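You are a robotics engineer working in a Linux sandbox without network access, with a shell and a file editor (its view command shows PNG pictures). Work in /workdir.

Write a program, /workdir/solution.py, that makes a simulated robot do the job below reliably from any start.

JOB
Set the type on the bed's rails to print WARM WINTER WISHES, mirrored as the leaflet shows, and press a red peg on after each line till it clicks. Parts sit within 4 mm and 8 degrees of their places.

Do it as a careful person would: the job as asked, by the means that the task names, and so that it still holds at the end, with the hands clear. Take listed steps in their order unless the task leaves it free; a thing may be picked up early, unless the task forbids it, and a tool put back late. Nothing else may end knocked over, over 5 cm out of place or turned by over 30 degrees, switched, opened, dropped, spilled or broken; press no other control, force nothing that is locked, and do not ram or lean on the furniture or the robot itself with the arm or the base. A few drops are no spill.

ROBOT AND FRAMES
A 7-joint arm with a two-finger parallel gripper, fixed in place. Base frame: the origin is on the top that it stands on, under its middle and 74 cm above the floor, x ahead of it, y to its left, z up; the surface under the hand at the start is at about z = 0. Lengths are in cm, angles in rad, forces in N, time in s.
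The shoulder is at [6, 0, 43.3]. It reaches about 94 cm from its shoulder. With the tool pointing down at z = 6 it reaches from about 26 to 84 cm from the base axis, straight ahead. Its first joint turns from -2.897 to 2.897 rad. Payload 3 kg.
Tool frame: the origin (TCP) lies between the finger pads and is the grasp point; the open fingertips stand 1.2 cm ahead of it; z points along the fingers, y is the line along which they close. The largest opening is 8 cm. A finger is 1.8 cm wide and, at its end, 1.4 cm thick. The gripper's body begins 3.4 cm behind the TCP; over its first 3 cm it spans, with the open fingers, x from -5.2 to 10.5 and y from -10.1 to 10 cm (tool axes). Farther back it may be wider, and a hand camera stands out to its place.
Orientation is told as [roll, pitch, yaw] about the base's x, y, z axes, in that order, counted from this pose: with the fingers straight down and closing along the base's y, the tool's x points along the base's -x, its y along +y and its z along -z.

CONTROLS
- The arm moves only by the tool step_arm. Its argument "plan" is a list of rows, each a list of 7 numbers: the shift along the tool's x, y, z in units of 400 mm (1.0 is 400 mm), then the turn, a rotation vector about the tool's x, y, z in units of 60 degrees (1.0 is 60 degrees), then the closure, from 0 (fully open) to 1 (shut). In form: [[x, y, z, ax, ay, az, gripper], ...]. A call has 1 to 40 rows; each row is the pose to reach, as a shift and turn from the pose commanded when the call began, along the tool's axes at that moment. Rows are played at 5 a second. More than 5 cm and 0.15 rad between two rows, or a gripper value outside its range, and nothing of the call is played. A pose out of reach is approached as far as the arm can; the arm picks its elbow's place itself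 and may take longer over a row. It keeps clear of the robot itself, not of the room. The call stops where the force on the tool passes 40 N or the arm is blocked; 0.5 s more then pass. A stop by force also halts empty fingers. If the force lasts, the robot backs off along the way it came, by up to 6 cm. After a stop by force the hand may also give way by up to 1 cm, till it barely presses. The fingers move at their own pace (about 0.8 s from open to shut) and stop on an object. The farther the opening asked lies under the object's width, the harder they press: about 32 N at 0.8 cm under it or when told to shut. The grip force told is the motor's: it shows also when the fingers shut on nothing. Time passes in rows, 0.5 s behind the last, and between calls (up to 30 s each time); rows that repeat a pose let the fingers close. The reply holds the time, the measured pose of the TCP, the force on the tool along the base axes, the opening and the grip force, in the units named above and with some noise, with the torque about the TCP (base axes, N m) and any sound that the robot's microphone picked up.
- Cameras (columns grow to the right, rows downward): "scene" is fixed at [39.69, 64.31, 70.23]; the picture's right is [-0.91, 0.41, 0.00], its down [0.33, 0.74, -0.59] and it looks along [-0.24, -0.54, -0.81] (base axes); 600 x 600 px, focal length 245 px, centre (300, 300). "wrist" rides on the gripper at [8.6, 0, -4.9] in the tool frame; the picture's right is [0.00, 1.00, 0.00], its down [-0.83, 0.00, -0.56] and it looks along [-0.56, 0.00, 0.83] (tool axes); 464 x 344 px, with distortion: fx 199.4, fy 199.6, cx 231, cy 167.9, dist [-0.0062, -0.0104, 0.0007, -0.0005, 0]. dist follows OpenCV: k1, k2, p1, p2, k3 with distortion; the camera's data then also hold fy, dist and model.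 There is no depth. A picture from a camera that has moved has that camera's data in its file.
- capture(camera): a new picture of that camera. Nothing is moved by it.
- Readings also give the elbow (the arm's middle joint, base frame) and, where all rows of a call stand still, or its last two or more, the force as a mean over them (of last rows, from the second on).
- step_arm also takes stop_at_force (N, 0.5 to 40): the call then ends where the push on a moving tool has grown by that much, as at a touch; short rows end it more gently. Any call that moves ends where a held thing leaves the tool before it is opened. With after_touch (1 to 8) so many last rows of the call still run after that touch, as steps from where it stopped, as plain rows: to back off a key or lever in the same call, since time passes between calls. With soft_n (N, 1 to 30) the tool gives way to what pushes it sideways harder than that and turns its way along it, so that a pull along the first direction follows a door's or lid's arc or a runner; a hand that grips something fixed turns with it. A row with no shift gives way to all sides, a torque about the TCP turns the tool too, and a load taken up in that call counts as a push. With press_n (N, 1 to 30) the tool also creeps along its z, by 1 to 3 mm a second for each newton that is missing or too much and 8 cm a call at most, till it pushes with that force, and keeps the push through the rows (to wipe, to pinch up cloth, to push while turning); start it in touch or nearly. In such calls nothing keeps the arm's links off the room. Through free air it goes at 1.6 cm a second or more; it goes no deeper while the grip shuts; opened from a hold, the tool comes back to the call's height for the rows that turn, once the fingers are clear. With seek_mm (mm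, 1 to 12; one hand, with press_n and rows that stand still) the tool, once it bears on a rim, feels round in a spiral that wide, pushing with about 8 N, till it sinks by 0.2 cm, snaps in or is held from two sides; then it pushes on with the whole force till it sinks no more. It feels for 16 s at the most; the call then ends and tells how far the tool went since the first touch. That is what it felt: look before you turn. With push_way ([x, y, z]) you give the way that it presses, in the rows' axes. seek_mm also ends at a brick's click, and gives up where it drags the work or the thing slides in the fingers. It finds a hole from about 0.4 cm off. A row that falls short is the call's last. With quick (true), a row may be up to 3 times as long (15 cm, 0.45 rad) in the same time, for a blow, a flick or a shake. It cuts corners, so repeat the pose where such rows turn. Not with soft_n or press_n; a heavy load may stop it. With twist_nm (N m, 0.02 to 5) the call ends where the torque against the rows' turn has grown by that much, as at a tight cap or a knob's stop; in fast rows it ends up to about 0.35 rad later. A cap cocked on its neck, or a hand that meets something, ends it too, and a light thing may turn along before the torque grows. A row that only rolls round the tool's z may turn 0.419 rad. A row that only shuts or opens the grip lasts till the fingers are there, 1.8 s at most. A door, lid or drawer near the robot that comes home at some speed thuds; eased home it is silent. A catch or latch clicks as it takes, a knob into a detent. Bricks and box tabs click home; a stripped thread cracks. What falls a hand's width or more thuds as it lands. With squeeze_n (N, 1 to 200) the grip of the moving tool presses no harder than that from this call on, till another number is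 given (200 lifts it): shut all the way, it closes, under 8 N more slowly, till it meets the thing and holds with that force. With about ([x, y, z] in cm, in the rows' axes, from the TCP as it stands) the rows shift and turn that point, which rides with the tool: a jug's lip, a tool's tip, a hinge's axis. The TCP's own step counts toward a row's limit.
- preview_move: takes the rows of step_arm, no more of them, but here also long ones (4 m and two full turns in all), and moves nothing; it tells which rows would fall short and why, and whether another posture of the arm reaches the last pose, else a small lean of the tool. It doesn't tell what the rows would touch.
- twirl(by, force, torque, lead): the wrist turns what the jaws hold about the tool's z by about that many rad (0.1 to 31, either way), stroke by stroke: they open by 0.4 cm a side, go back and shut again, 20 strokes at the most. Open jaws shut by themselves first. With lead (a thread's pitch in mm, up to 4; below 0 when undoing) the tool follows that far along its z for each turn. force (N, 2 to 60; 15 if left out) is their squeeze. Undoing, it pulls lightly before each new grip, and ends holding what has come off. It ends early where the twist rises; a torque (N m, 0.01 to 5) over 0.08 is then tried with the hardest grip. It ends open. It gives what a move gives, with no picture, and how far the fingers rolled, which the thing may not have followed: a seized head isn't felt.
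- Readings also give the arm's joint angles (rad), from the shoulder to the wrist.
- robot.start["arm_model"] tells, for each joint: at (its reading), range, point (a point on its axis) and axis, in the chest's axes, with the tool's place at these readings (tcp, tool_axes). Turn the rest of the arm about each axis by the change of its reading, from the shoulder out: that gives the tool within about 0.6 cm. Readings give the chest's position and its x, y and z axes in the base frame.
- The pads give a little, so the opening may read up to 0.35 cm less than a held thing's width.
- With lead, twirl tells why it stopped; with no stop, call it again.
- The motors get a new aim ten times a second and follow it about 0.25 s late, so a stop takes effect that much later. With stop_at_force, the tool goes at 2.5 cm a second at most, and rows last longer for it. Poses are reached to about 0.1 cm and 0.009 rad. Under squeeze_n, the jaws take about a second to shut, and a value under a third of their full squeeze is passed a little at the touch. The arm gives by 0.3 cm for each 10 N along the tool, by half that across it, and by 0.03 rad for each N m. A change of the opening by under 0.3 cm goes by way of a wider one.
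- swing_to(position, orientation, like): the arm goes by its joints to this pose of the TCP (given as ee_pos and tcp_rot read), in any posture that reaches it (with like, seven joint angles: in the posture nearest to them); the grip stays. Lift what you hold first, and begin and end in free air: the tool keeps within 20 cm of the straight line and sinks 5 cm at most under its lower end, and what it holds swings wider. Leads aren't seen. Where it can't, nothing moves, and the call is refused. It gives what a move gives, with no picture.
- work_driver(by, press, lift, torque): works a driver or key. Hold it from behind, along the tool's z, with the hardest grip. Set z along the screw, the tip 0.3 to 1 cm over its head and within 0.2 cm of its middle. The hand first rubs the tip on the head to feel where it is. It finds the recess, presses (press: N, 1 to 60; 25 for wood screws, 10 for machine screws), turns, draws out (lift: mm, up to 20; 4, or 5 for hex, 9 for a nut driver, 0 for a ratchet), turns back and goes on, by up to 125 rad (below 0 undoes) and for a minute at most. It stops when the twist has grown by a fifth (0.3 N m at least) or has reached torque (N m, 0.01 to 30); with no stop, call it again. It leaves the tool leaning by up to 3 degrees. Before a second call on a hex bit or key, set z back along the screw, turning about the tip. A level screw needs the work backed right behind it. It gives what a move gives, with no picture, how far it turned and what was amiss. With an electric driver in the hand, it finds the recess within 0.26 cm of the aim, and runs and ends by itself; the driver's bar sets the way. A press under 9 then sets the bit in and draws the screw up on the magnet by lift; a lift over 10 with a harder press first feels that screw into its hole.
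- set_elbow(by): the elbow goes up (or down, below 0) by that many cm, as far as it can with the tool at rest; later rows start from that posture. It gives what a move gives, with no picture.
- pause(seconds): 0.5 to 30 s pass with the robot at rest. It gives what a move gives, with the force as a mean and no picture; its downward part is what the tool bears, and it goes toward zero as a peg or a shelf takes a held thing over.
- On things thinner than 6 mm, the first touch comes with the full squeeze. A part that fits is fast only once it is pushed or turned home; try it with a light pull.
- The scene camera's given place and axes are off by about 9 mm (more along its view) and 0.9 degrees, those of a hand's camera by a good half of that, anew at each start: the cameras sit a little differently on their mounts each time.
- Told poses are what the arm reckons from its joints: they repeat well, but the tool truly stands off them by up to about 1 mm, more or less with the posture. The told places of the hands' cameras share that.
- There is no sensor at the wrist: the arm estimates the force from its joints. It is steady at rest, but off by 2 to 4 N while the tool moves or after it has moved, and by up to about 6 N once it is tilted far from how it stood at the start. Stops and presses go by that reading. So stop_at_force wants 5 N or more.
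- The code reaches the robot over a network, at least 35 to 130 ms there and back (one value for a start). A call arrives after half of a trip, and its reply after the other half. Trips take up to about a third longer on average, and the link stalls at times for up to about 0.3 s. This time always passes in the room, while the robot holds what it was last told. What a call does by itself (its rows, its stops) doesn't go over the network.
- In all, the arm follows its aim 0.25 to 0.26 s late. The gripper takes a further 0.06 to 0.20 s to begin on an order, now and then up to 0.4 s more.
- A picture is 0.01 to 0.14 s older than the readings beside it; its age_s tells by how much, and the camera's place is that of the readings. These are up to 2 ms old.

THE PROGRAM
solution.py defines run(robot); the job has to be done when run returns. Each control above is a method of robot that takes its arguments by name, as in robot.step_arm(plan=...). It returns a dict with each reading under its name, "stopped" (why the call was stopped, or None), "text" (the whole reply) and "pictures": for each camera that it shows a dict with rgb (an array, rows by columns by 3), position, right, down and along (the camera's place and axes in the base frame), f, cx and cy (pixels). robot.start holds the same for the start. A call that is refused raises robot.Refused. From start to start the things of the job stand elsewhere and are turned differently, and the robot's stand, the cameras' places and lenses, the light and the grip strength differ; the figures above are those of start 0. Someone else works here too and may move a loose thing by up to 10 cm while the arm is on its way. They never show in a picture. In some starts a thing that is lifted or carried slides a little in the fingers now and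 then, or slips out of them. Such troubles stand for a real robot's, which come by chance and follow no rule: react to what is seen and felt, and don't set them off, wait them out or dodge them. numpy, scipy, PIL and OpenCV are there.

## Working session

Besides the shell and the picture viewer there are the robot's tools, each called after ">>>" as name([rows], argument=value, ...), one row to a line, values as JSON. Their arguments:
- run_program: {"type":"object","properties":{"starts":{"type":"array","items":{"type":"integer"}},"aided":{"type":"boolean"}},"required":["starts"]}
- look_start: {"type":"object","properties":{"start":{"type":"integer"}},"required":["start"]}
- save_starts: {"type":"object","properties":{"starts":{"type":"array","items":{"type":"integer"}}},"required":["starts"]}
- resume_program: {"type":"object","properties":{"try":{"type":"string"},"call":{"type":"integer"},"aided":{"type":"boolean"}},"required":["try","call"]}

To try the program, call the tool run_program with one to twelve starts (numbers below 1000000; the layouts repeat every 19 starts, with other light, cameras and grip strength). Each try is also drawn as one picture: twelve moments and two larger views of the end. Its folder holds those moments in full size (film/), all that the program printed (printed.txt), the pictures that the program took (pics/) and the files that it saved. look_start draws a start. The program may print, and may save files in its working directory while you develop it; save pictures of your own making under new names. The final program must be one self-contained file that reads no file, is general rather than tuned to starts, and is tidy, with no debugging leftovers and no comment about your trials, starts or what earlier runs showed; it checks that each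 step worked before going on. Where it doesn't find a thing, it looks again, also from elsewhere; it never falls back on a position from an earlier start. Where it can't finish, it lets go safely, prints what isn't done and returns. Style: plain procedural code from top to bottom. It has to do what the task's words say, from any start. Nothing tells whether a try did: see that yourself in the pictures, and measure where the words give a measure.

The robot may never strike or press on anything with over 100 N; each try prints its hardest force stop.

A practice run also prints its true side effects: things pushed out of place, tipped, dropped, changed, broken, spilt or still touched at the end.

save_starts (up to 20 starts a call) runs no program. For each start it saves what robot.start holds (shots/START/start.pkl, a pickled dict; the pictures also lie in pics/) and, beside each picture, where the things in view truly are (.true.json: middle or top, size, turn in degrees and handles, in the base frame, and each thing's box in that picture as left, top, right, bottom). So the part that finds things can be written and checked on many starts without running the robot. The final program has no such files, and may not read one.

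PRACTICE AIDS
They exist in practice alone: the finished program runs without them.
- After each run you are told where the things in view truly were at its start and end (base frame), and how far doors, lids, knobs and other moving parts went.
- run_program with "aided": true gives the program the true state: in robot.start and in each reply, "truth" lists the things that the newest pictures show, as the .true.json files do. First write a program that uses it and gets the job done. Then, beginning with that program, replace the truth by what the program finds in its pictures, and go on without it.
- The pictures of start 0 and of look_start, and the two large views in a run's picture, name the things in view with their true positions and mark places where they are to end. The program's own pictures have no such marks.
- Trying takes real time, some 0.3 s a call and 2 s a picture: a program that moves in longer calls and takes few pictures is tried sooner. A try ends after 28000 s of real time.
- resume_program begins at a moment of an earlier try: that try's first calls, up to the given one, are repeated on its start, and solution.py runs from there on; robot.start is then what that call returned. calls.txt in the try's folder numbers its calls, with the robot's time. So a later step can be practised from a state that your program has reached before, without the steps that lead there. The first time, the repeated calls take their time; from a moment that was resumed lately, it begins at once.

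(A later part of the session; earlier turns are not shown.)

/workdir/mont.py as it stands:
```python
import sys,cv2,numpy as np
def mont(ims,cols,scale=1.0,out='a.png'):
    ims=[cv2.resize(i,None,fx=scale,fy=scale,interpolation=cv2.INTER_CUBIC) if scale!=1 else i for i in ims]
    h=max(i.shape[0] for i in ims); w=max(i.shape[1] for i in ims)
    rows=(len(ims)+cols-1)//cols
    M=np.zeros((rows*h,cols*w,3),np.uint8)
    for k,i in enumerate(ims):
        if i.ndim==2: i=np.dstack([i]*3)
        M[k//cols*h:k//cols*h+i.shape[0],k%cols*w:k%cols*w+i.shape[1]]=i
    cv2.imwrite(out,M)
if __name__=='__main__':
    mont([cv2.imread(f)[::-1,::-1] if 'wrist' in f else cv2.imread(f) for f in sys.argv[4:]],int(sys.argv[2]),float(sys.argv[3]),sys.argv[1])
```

View /workdir/runs/003_start6/film.png

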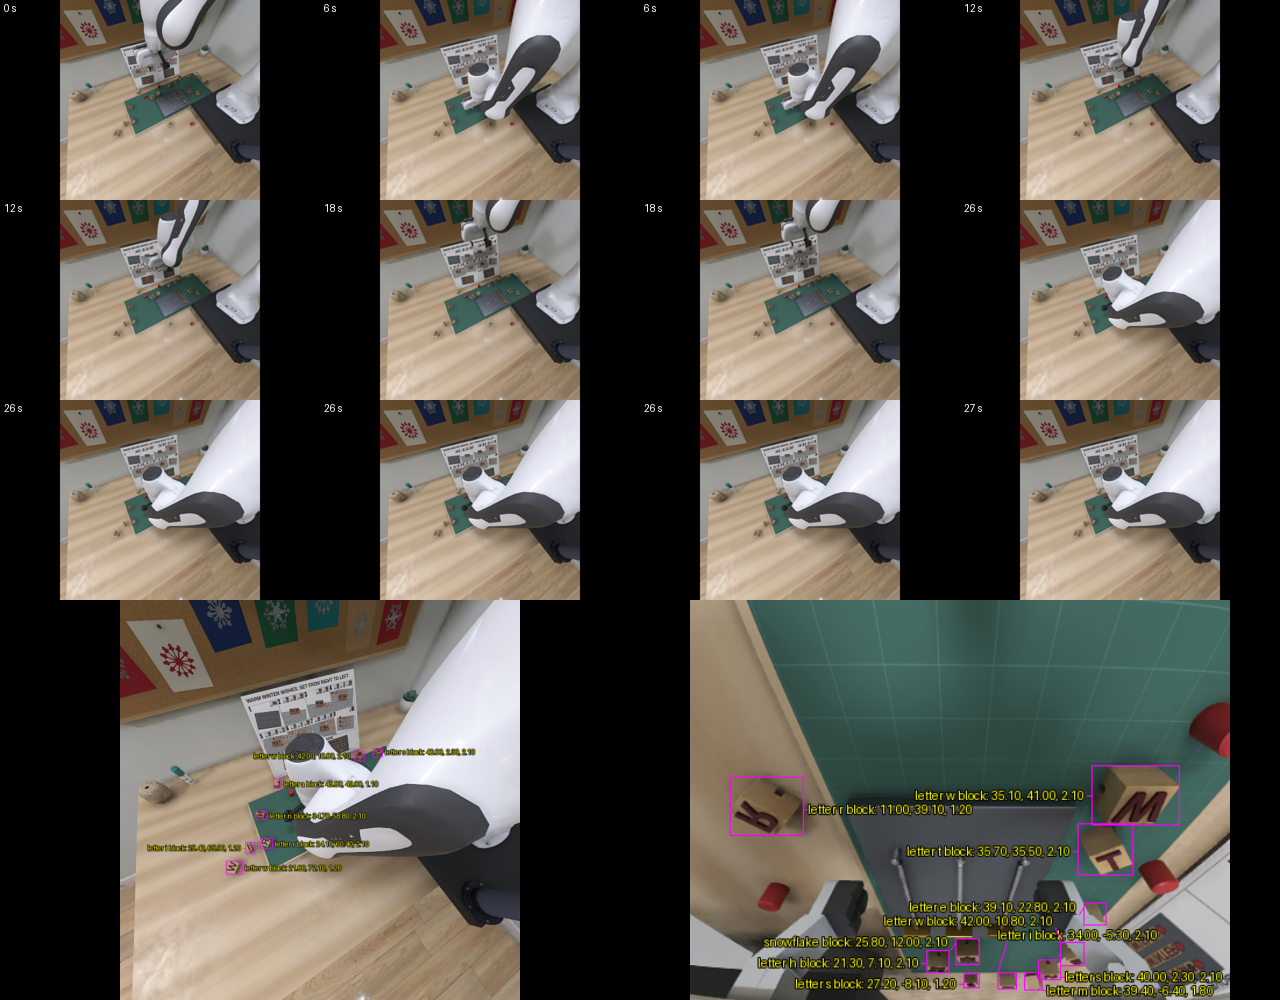

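View /workdir/a.png

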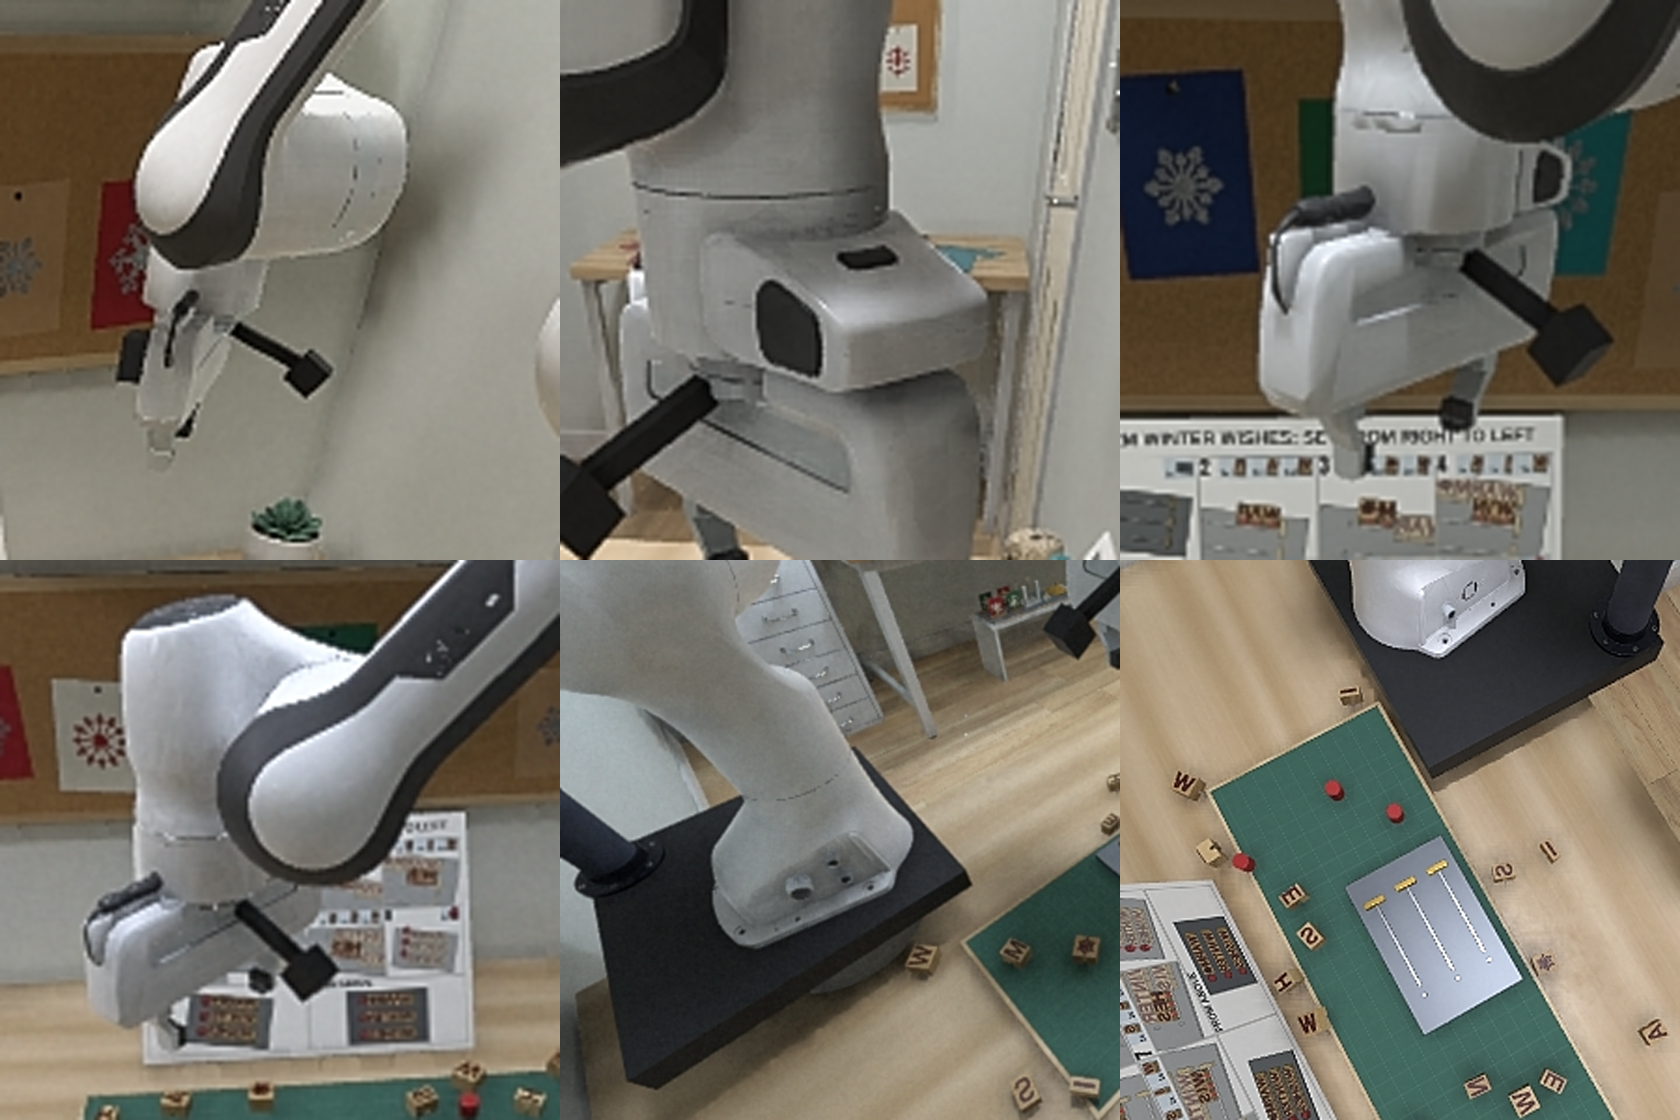

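```bash
cd /workdir; cat > geo.py <<'EOF'
import numpy as np, cv2, pickle, json
def cam_of(p):
    R=np.array([p['right'],p['down'],p['along']],float).T
    U,_,Vt=np.linalg.svd(R); R=U@Vt
    return dict(R=R,t=np.array(p['position'],float),f=np.array([p['f'],p.get('fy',p['f'])]),c=np.array([p['cx'],p['cy']]),k=np.array(p.get('dist',np.zeros(5)),float),rgb=p['rgb'])
def proj(c,P):
    q=(P-c['t'])@c['R']; z=np.maximum(q[...,2],1e-3); x=q[...,0]/z; y=q[...,1]/z
    r2=np.minimum(x*x+y*y,3.0); k=c['k']; s=1+r2*(k[0]+r2*k[1])
    return np.stack([x*s+2*k[2]*x*y+k[3]*(r2+2*x*x),y*s+k[2]*(r2+2*y*y)+2*k[3]*x*y],-1)*c['f']+c['c']
def ray(c,uv):
    K=np.array([[c['f'][0],0,c['c'][0]],[0,c['f'][1],c['c'][1]],[0,0,1]])
    q=cv2.undistortPoints(np.array(uv,float).reshape(-1,1,2),K,c['k']).reshape(-1,2)
    return np.c_[q,np.ones(len(q))]@c['R'].T
def onz(c,uv,z):
    d=ray(c,uv); return c['t']+d*((z-c['t'][2])/d[:,2:])
def ortho(c,x0,x1,y0,y1,z,s):
    X,Y=np.meshgrid(np.arange(x0,x1,s),np.arange(y1,y0,-s))
    uv=proj(c,np.dstack([X,Y,np.full_like(X,z)])).astype(np.float32)
    return cv2.remap(c['rgb'],uv[...,0],uv[...,1],cv2.INTER_CUBIC)
def start(s): return pickle.load(open(f'/workdir/shots/{s}/start.pkl','rb'))
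def truth(s):
    T={}
    for c in ('scene','wrist'):
        for t in json.load(open(f'/workdir/shots/{s}/pics/000_{c}.true.json'))['things']: T[(t['name'],tuple(t['centre']))]=t
    return list(T.values())
EOF
python3 -c "
from geo import *
from mont import mont
ims=[]
for s in range(19):
    c=cam_of(start(s)['pictures']['scene'])
    im=ortho(c,-20.,100,-70.,95,0.9,0.33)[:,:,::-1].copy()
    P=lambda x,y:(int((x+20)/.33),int((95-y)/.33))
    cv2.circle(im,P(6,0),3,(0,0,255),-1); cv2.circle(im,P(6,0),int(20/.33),(0,0,255),1); cv2.circle(im,P(6,0),int(78/.33),(0,0,255),1)
    for t in truth(s): cv2.circle(im,P(*t['centre'][:2]),2,(255,0,255) if t['tilt']==0 else (0,255,255) if t['tilt']<80 else (255,255,0),-1)
    cv2.putText(im,str(s),(5,20),0,0.7,(0,0,255),2)
    ims.append(im)
mont(ims,5,1,'a.png')
"
```

```text
(no output)
```

View /workdir/a.png

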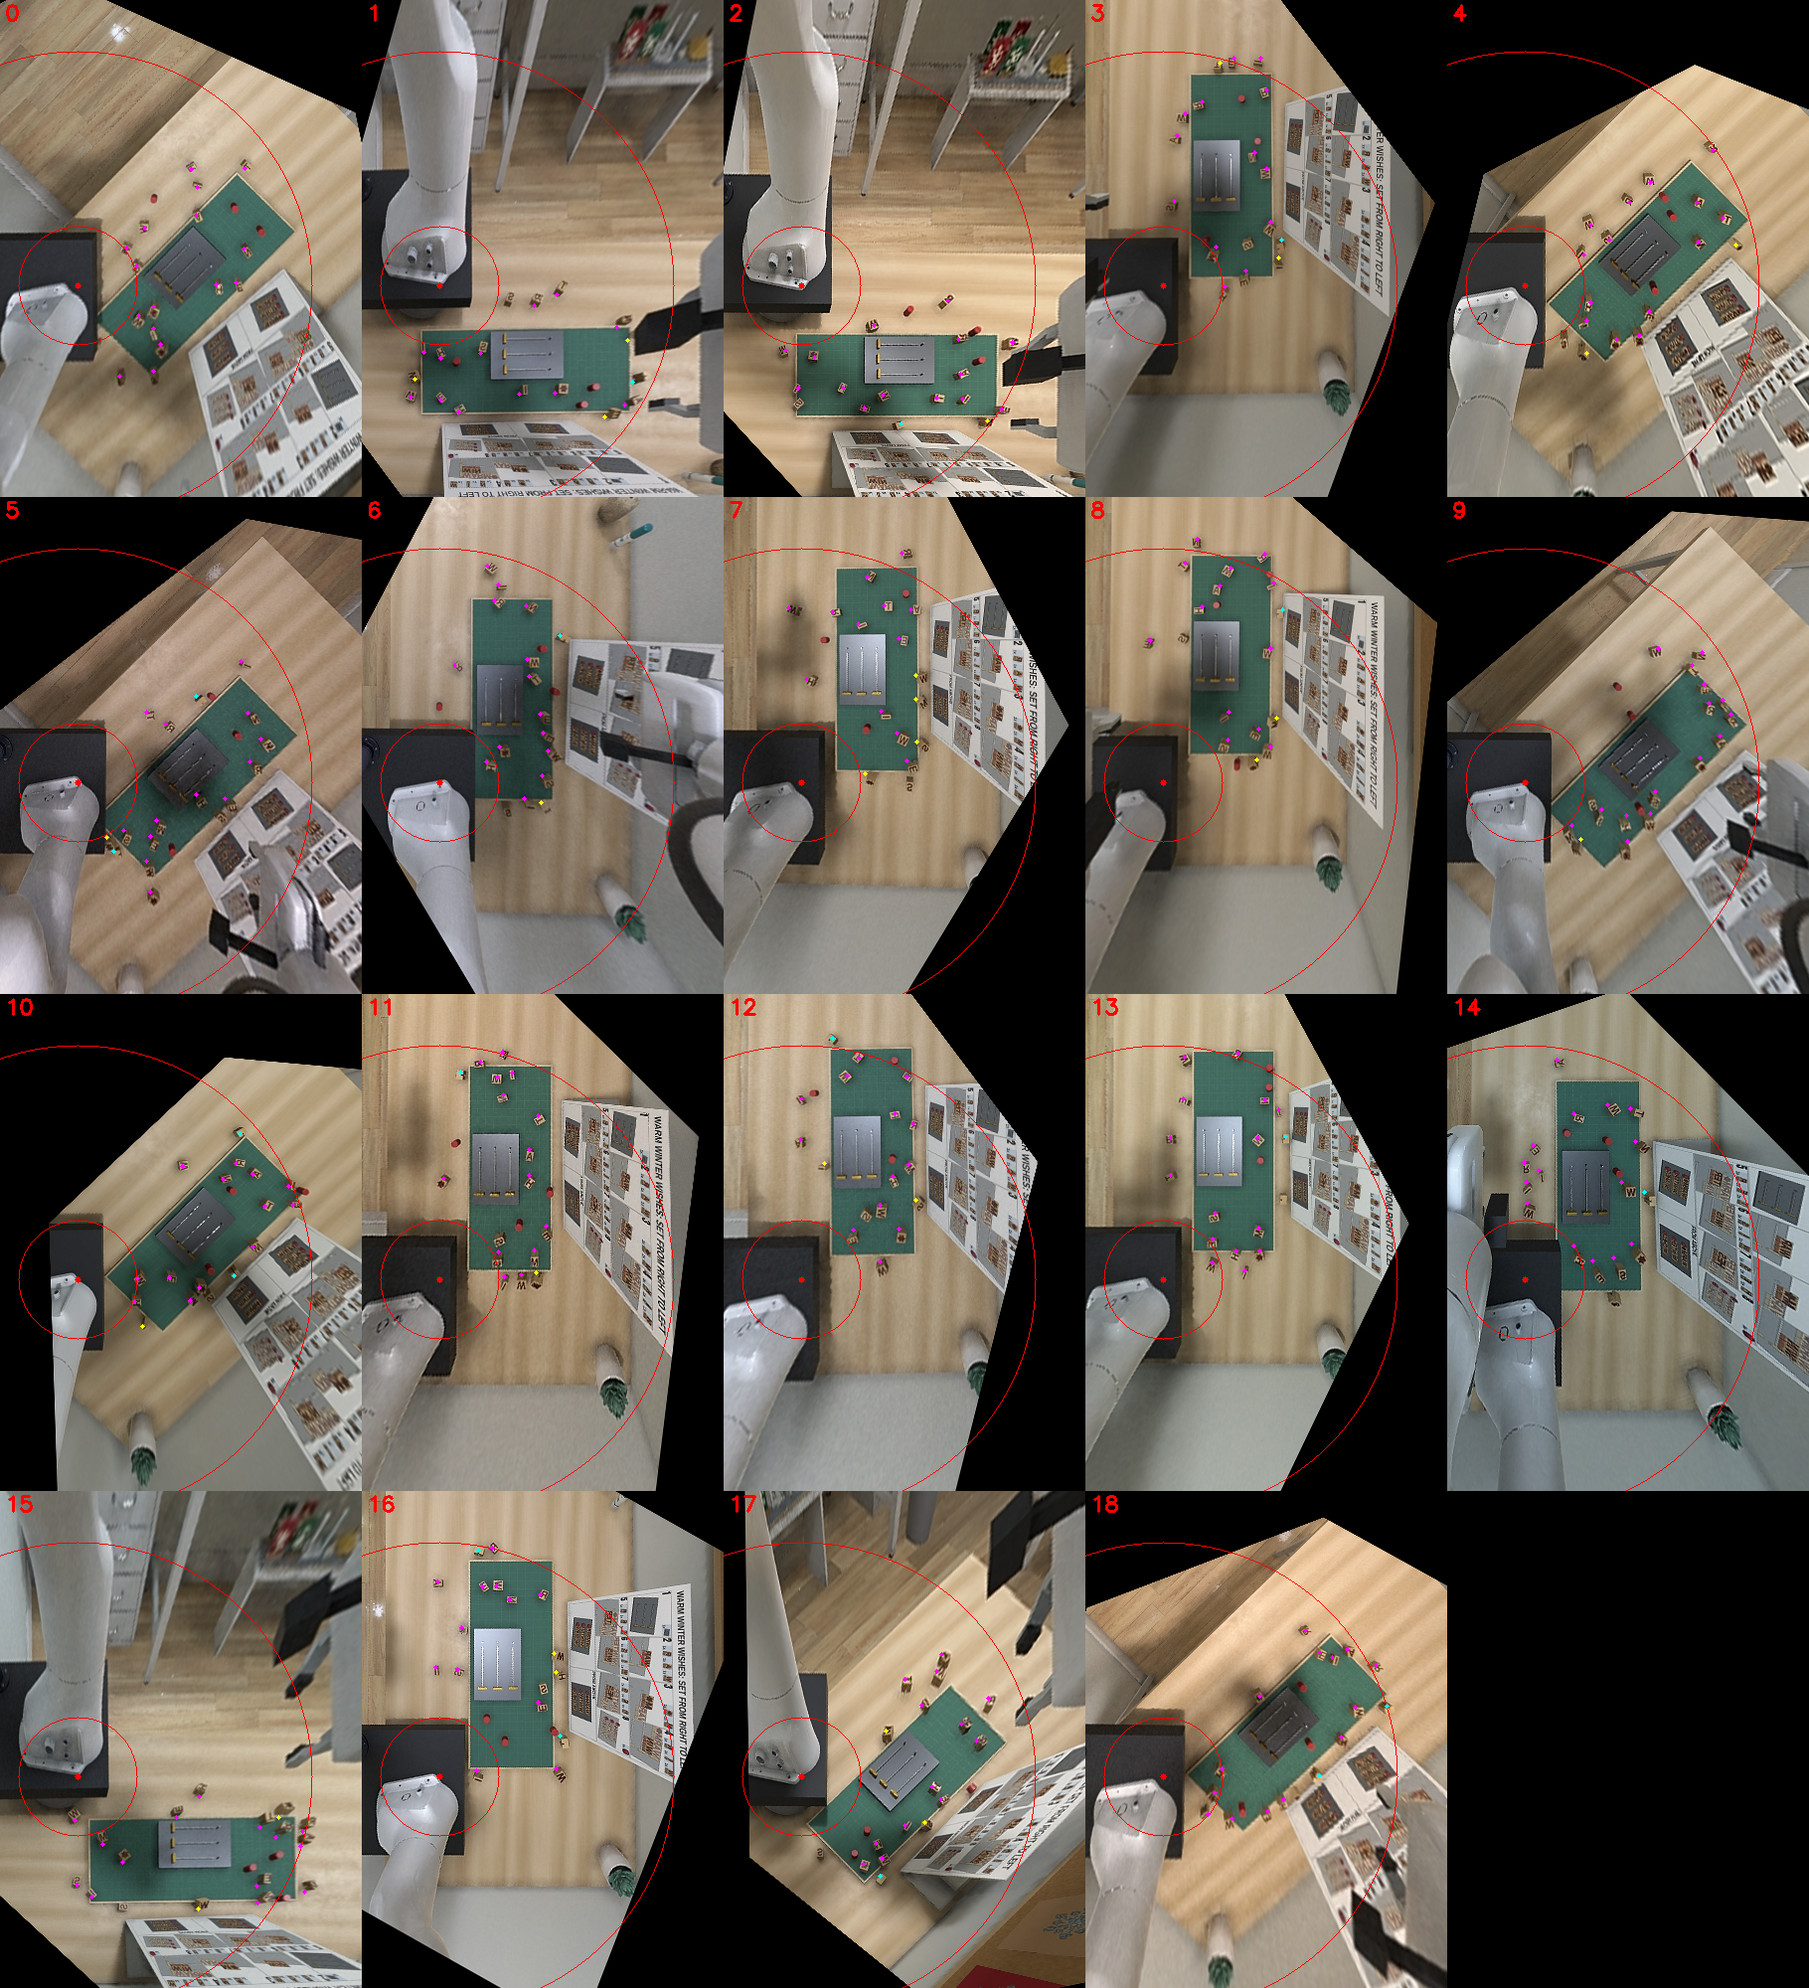

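```bash
cd /workdir; cat > t1.py <<'EOF'
from geo import *
from scipy.optimize import least_squares
from scipy.spatial.transform import Rotation as Rot
SH=pickle.load(open('runs/003_start6/shots.pkl','rb'))
C=[cam_of(list(r['pictures'].values())[0]) for r in SH]
print(SH[0]['taken'],SH[0]['text'],{k:v for k,v in SH[0]['pictures']['wrist'].items() if k!='rgb'})
O={'lBL':{6:(43,450),7:(260,448),8:(80,579),9:(282,583),10:(122,654),11:(297,663)},'lBR':{6:(850,481),8:(814,615),5:(880,200)},
'lTL':{8:(15,22),10:(55,177),11:(273,177)},'lTR':{10:(860,184),8:(905,17)},
'bTL':{0:(345,211),1:(292,157),2:(467,198),3:(152,198),5:(464,378),4:(468,393)},'bTR':{0:(688,211),1:(786,157),5:(818,378)},'bBR':{0:(686,437),1:(783,481),3:(710,519),5:(876,648)},'bBL':{0:(345,436),1:(292,480),2:(471,528),5:(464,654)},
'mTL':{0:(49,75),5:(173,247),2:(141,120),4:(65,228)},'mBL':{0:(45,447),5:(83,660)},'pB':{0:(656,503),1:(766,597),3:(636,625)},'pT':{0:(690,530),1:(833,655)},
's1':{0:(411,249),1:(387,208),2:(571,215),3:(209,215),4:(621,458)},'s2':{0:(409,324),1:(382,317),2:(588,299),3:(159,297)},'s3':{0:(410,398),1:(384,428),2:(622,423),3:(97,414)},
'r1':{0:(432,250),1:(418,211),2:(597,224),3:(241,223),4:(655,461)},'r3':{0:(430,398),1:(414,425),2:(657,428),3:(146,423)},
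'k3a':{0:(628,376),1:(701,394),3:(545,373)},'k3b':{0:(642,423),1:(725,463),3:(586,464)}}
N=list(O)
def cor(c,d):
    c=dict(c); c['t']=c['t']+c['R']@d[:3]; c['R']=c['R']@Rot.from_rotvec(d[3:]).as_matrix(); return c
def res(x):
    r=[]
    for i,n in enumerate(N):
        for k,(X,Y) in O[n].items():
            r+=list(proj(cor(C[k],x[:6]),x[6+3*i:9+3*i])-[463.5-X/1.961,343.5-Y/1.961])
    return np.r_[r,x[:3]/0.5,x[3:6]/0.01]
x=np.r_[np.zeros(6),np.tile([40,30,0],len(N))]
s=least_squares(res,x,loss='soft_l1'); print(s.x[:6].round(4),np.std(s.fun))
for i,n in enumerate(N): print(n,s.x[6+3*i:9+3*i].round(2))
pickle.dump([cor(c,s.x[:6]) for c in C[:-1]],open('c6.pkl','wb'))
EOF
python3 t1.py
python3 -c "
from geo import *
from mont import mont
C=pickle.load(open('c6.pkl','rb'))
f=lambda k,x0,y0,w,h:cv2.resize(C[k]['rgb'][::-1,::-1,::-1][y0:y0+h,x0:x0+w],(w*6,h*6),interpolation=cv2.INTER_CUBIC)
mont([f(4,150,110,180,90),f(3,30,130,180,90),f(4,50,30,180,90),f(7,50,210,180,90),f(3,240,130,180,90),f(2,290,130,170,90)],2,0.8,'a.png')
"
```

```text
 taken {'position': array([24.06, 32.02, 27.05]), 'right': array([-0.0022,  1.    ,  0.0014]), 'down': array([ 1.    ,  0.0022, -0.0032]), 'along': array([-0.0032,  0.0014, -1.    ]), 'f': 199.4, 'cx': 231.0, 'cy': 167.9, 'fy': 199.6, 'dist': array([-0.0062, -0.0104,  0.0007, -0.0005,  0.    ]), 'model': 'radial', 'age_s': 0.115}
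[ 0.0087 -0.6628 -1.1233  0.0055  0.0054 -0.0022] 0.5146737118031337
lBL [48.41 48.36  0.55]
lBR [46.86  6.38  0.61]
lTL [62.97 47.45 26.64]
lTR [61.79  5.84 26.54]
bTL [31.98 39.63  2.06]
bTR [31.98 16.88  2.23]
bBR [16.98 16.72  2.05]
bBL [16.94 39.65  2.04]
mTL [42.42 61.73  0.99]
mBL [15.85 60.88  1.82]
pB [14.65 21.22  6.88]
pT [13.92 20.37  8.66]
s1 [29.27 35.07  3.11]
s2 [24.47 35.25  3.12]
s3 [19.66 35.16  3.15]
r1 [29.31 33.81  2.63]
r3 [19.66 33.9   2.65]
k3a [21.22 21.17  3.06]
k3b [18.22 20.38  3.31]
```

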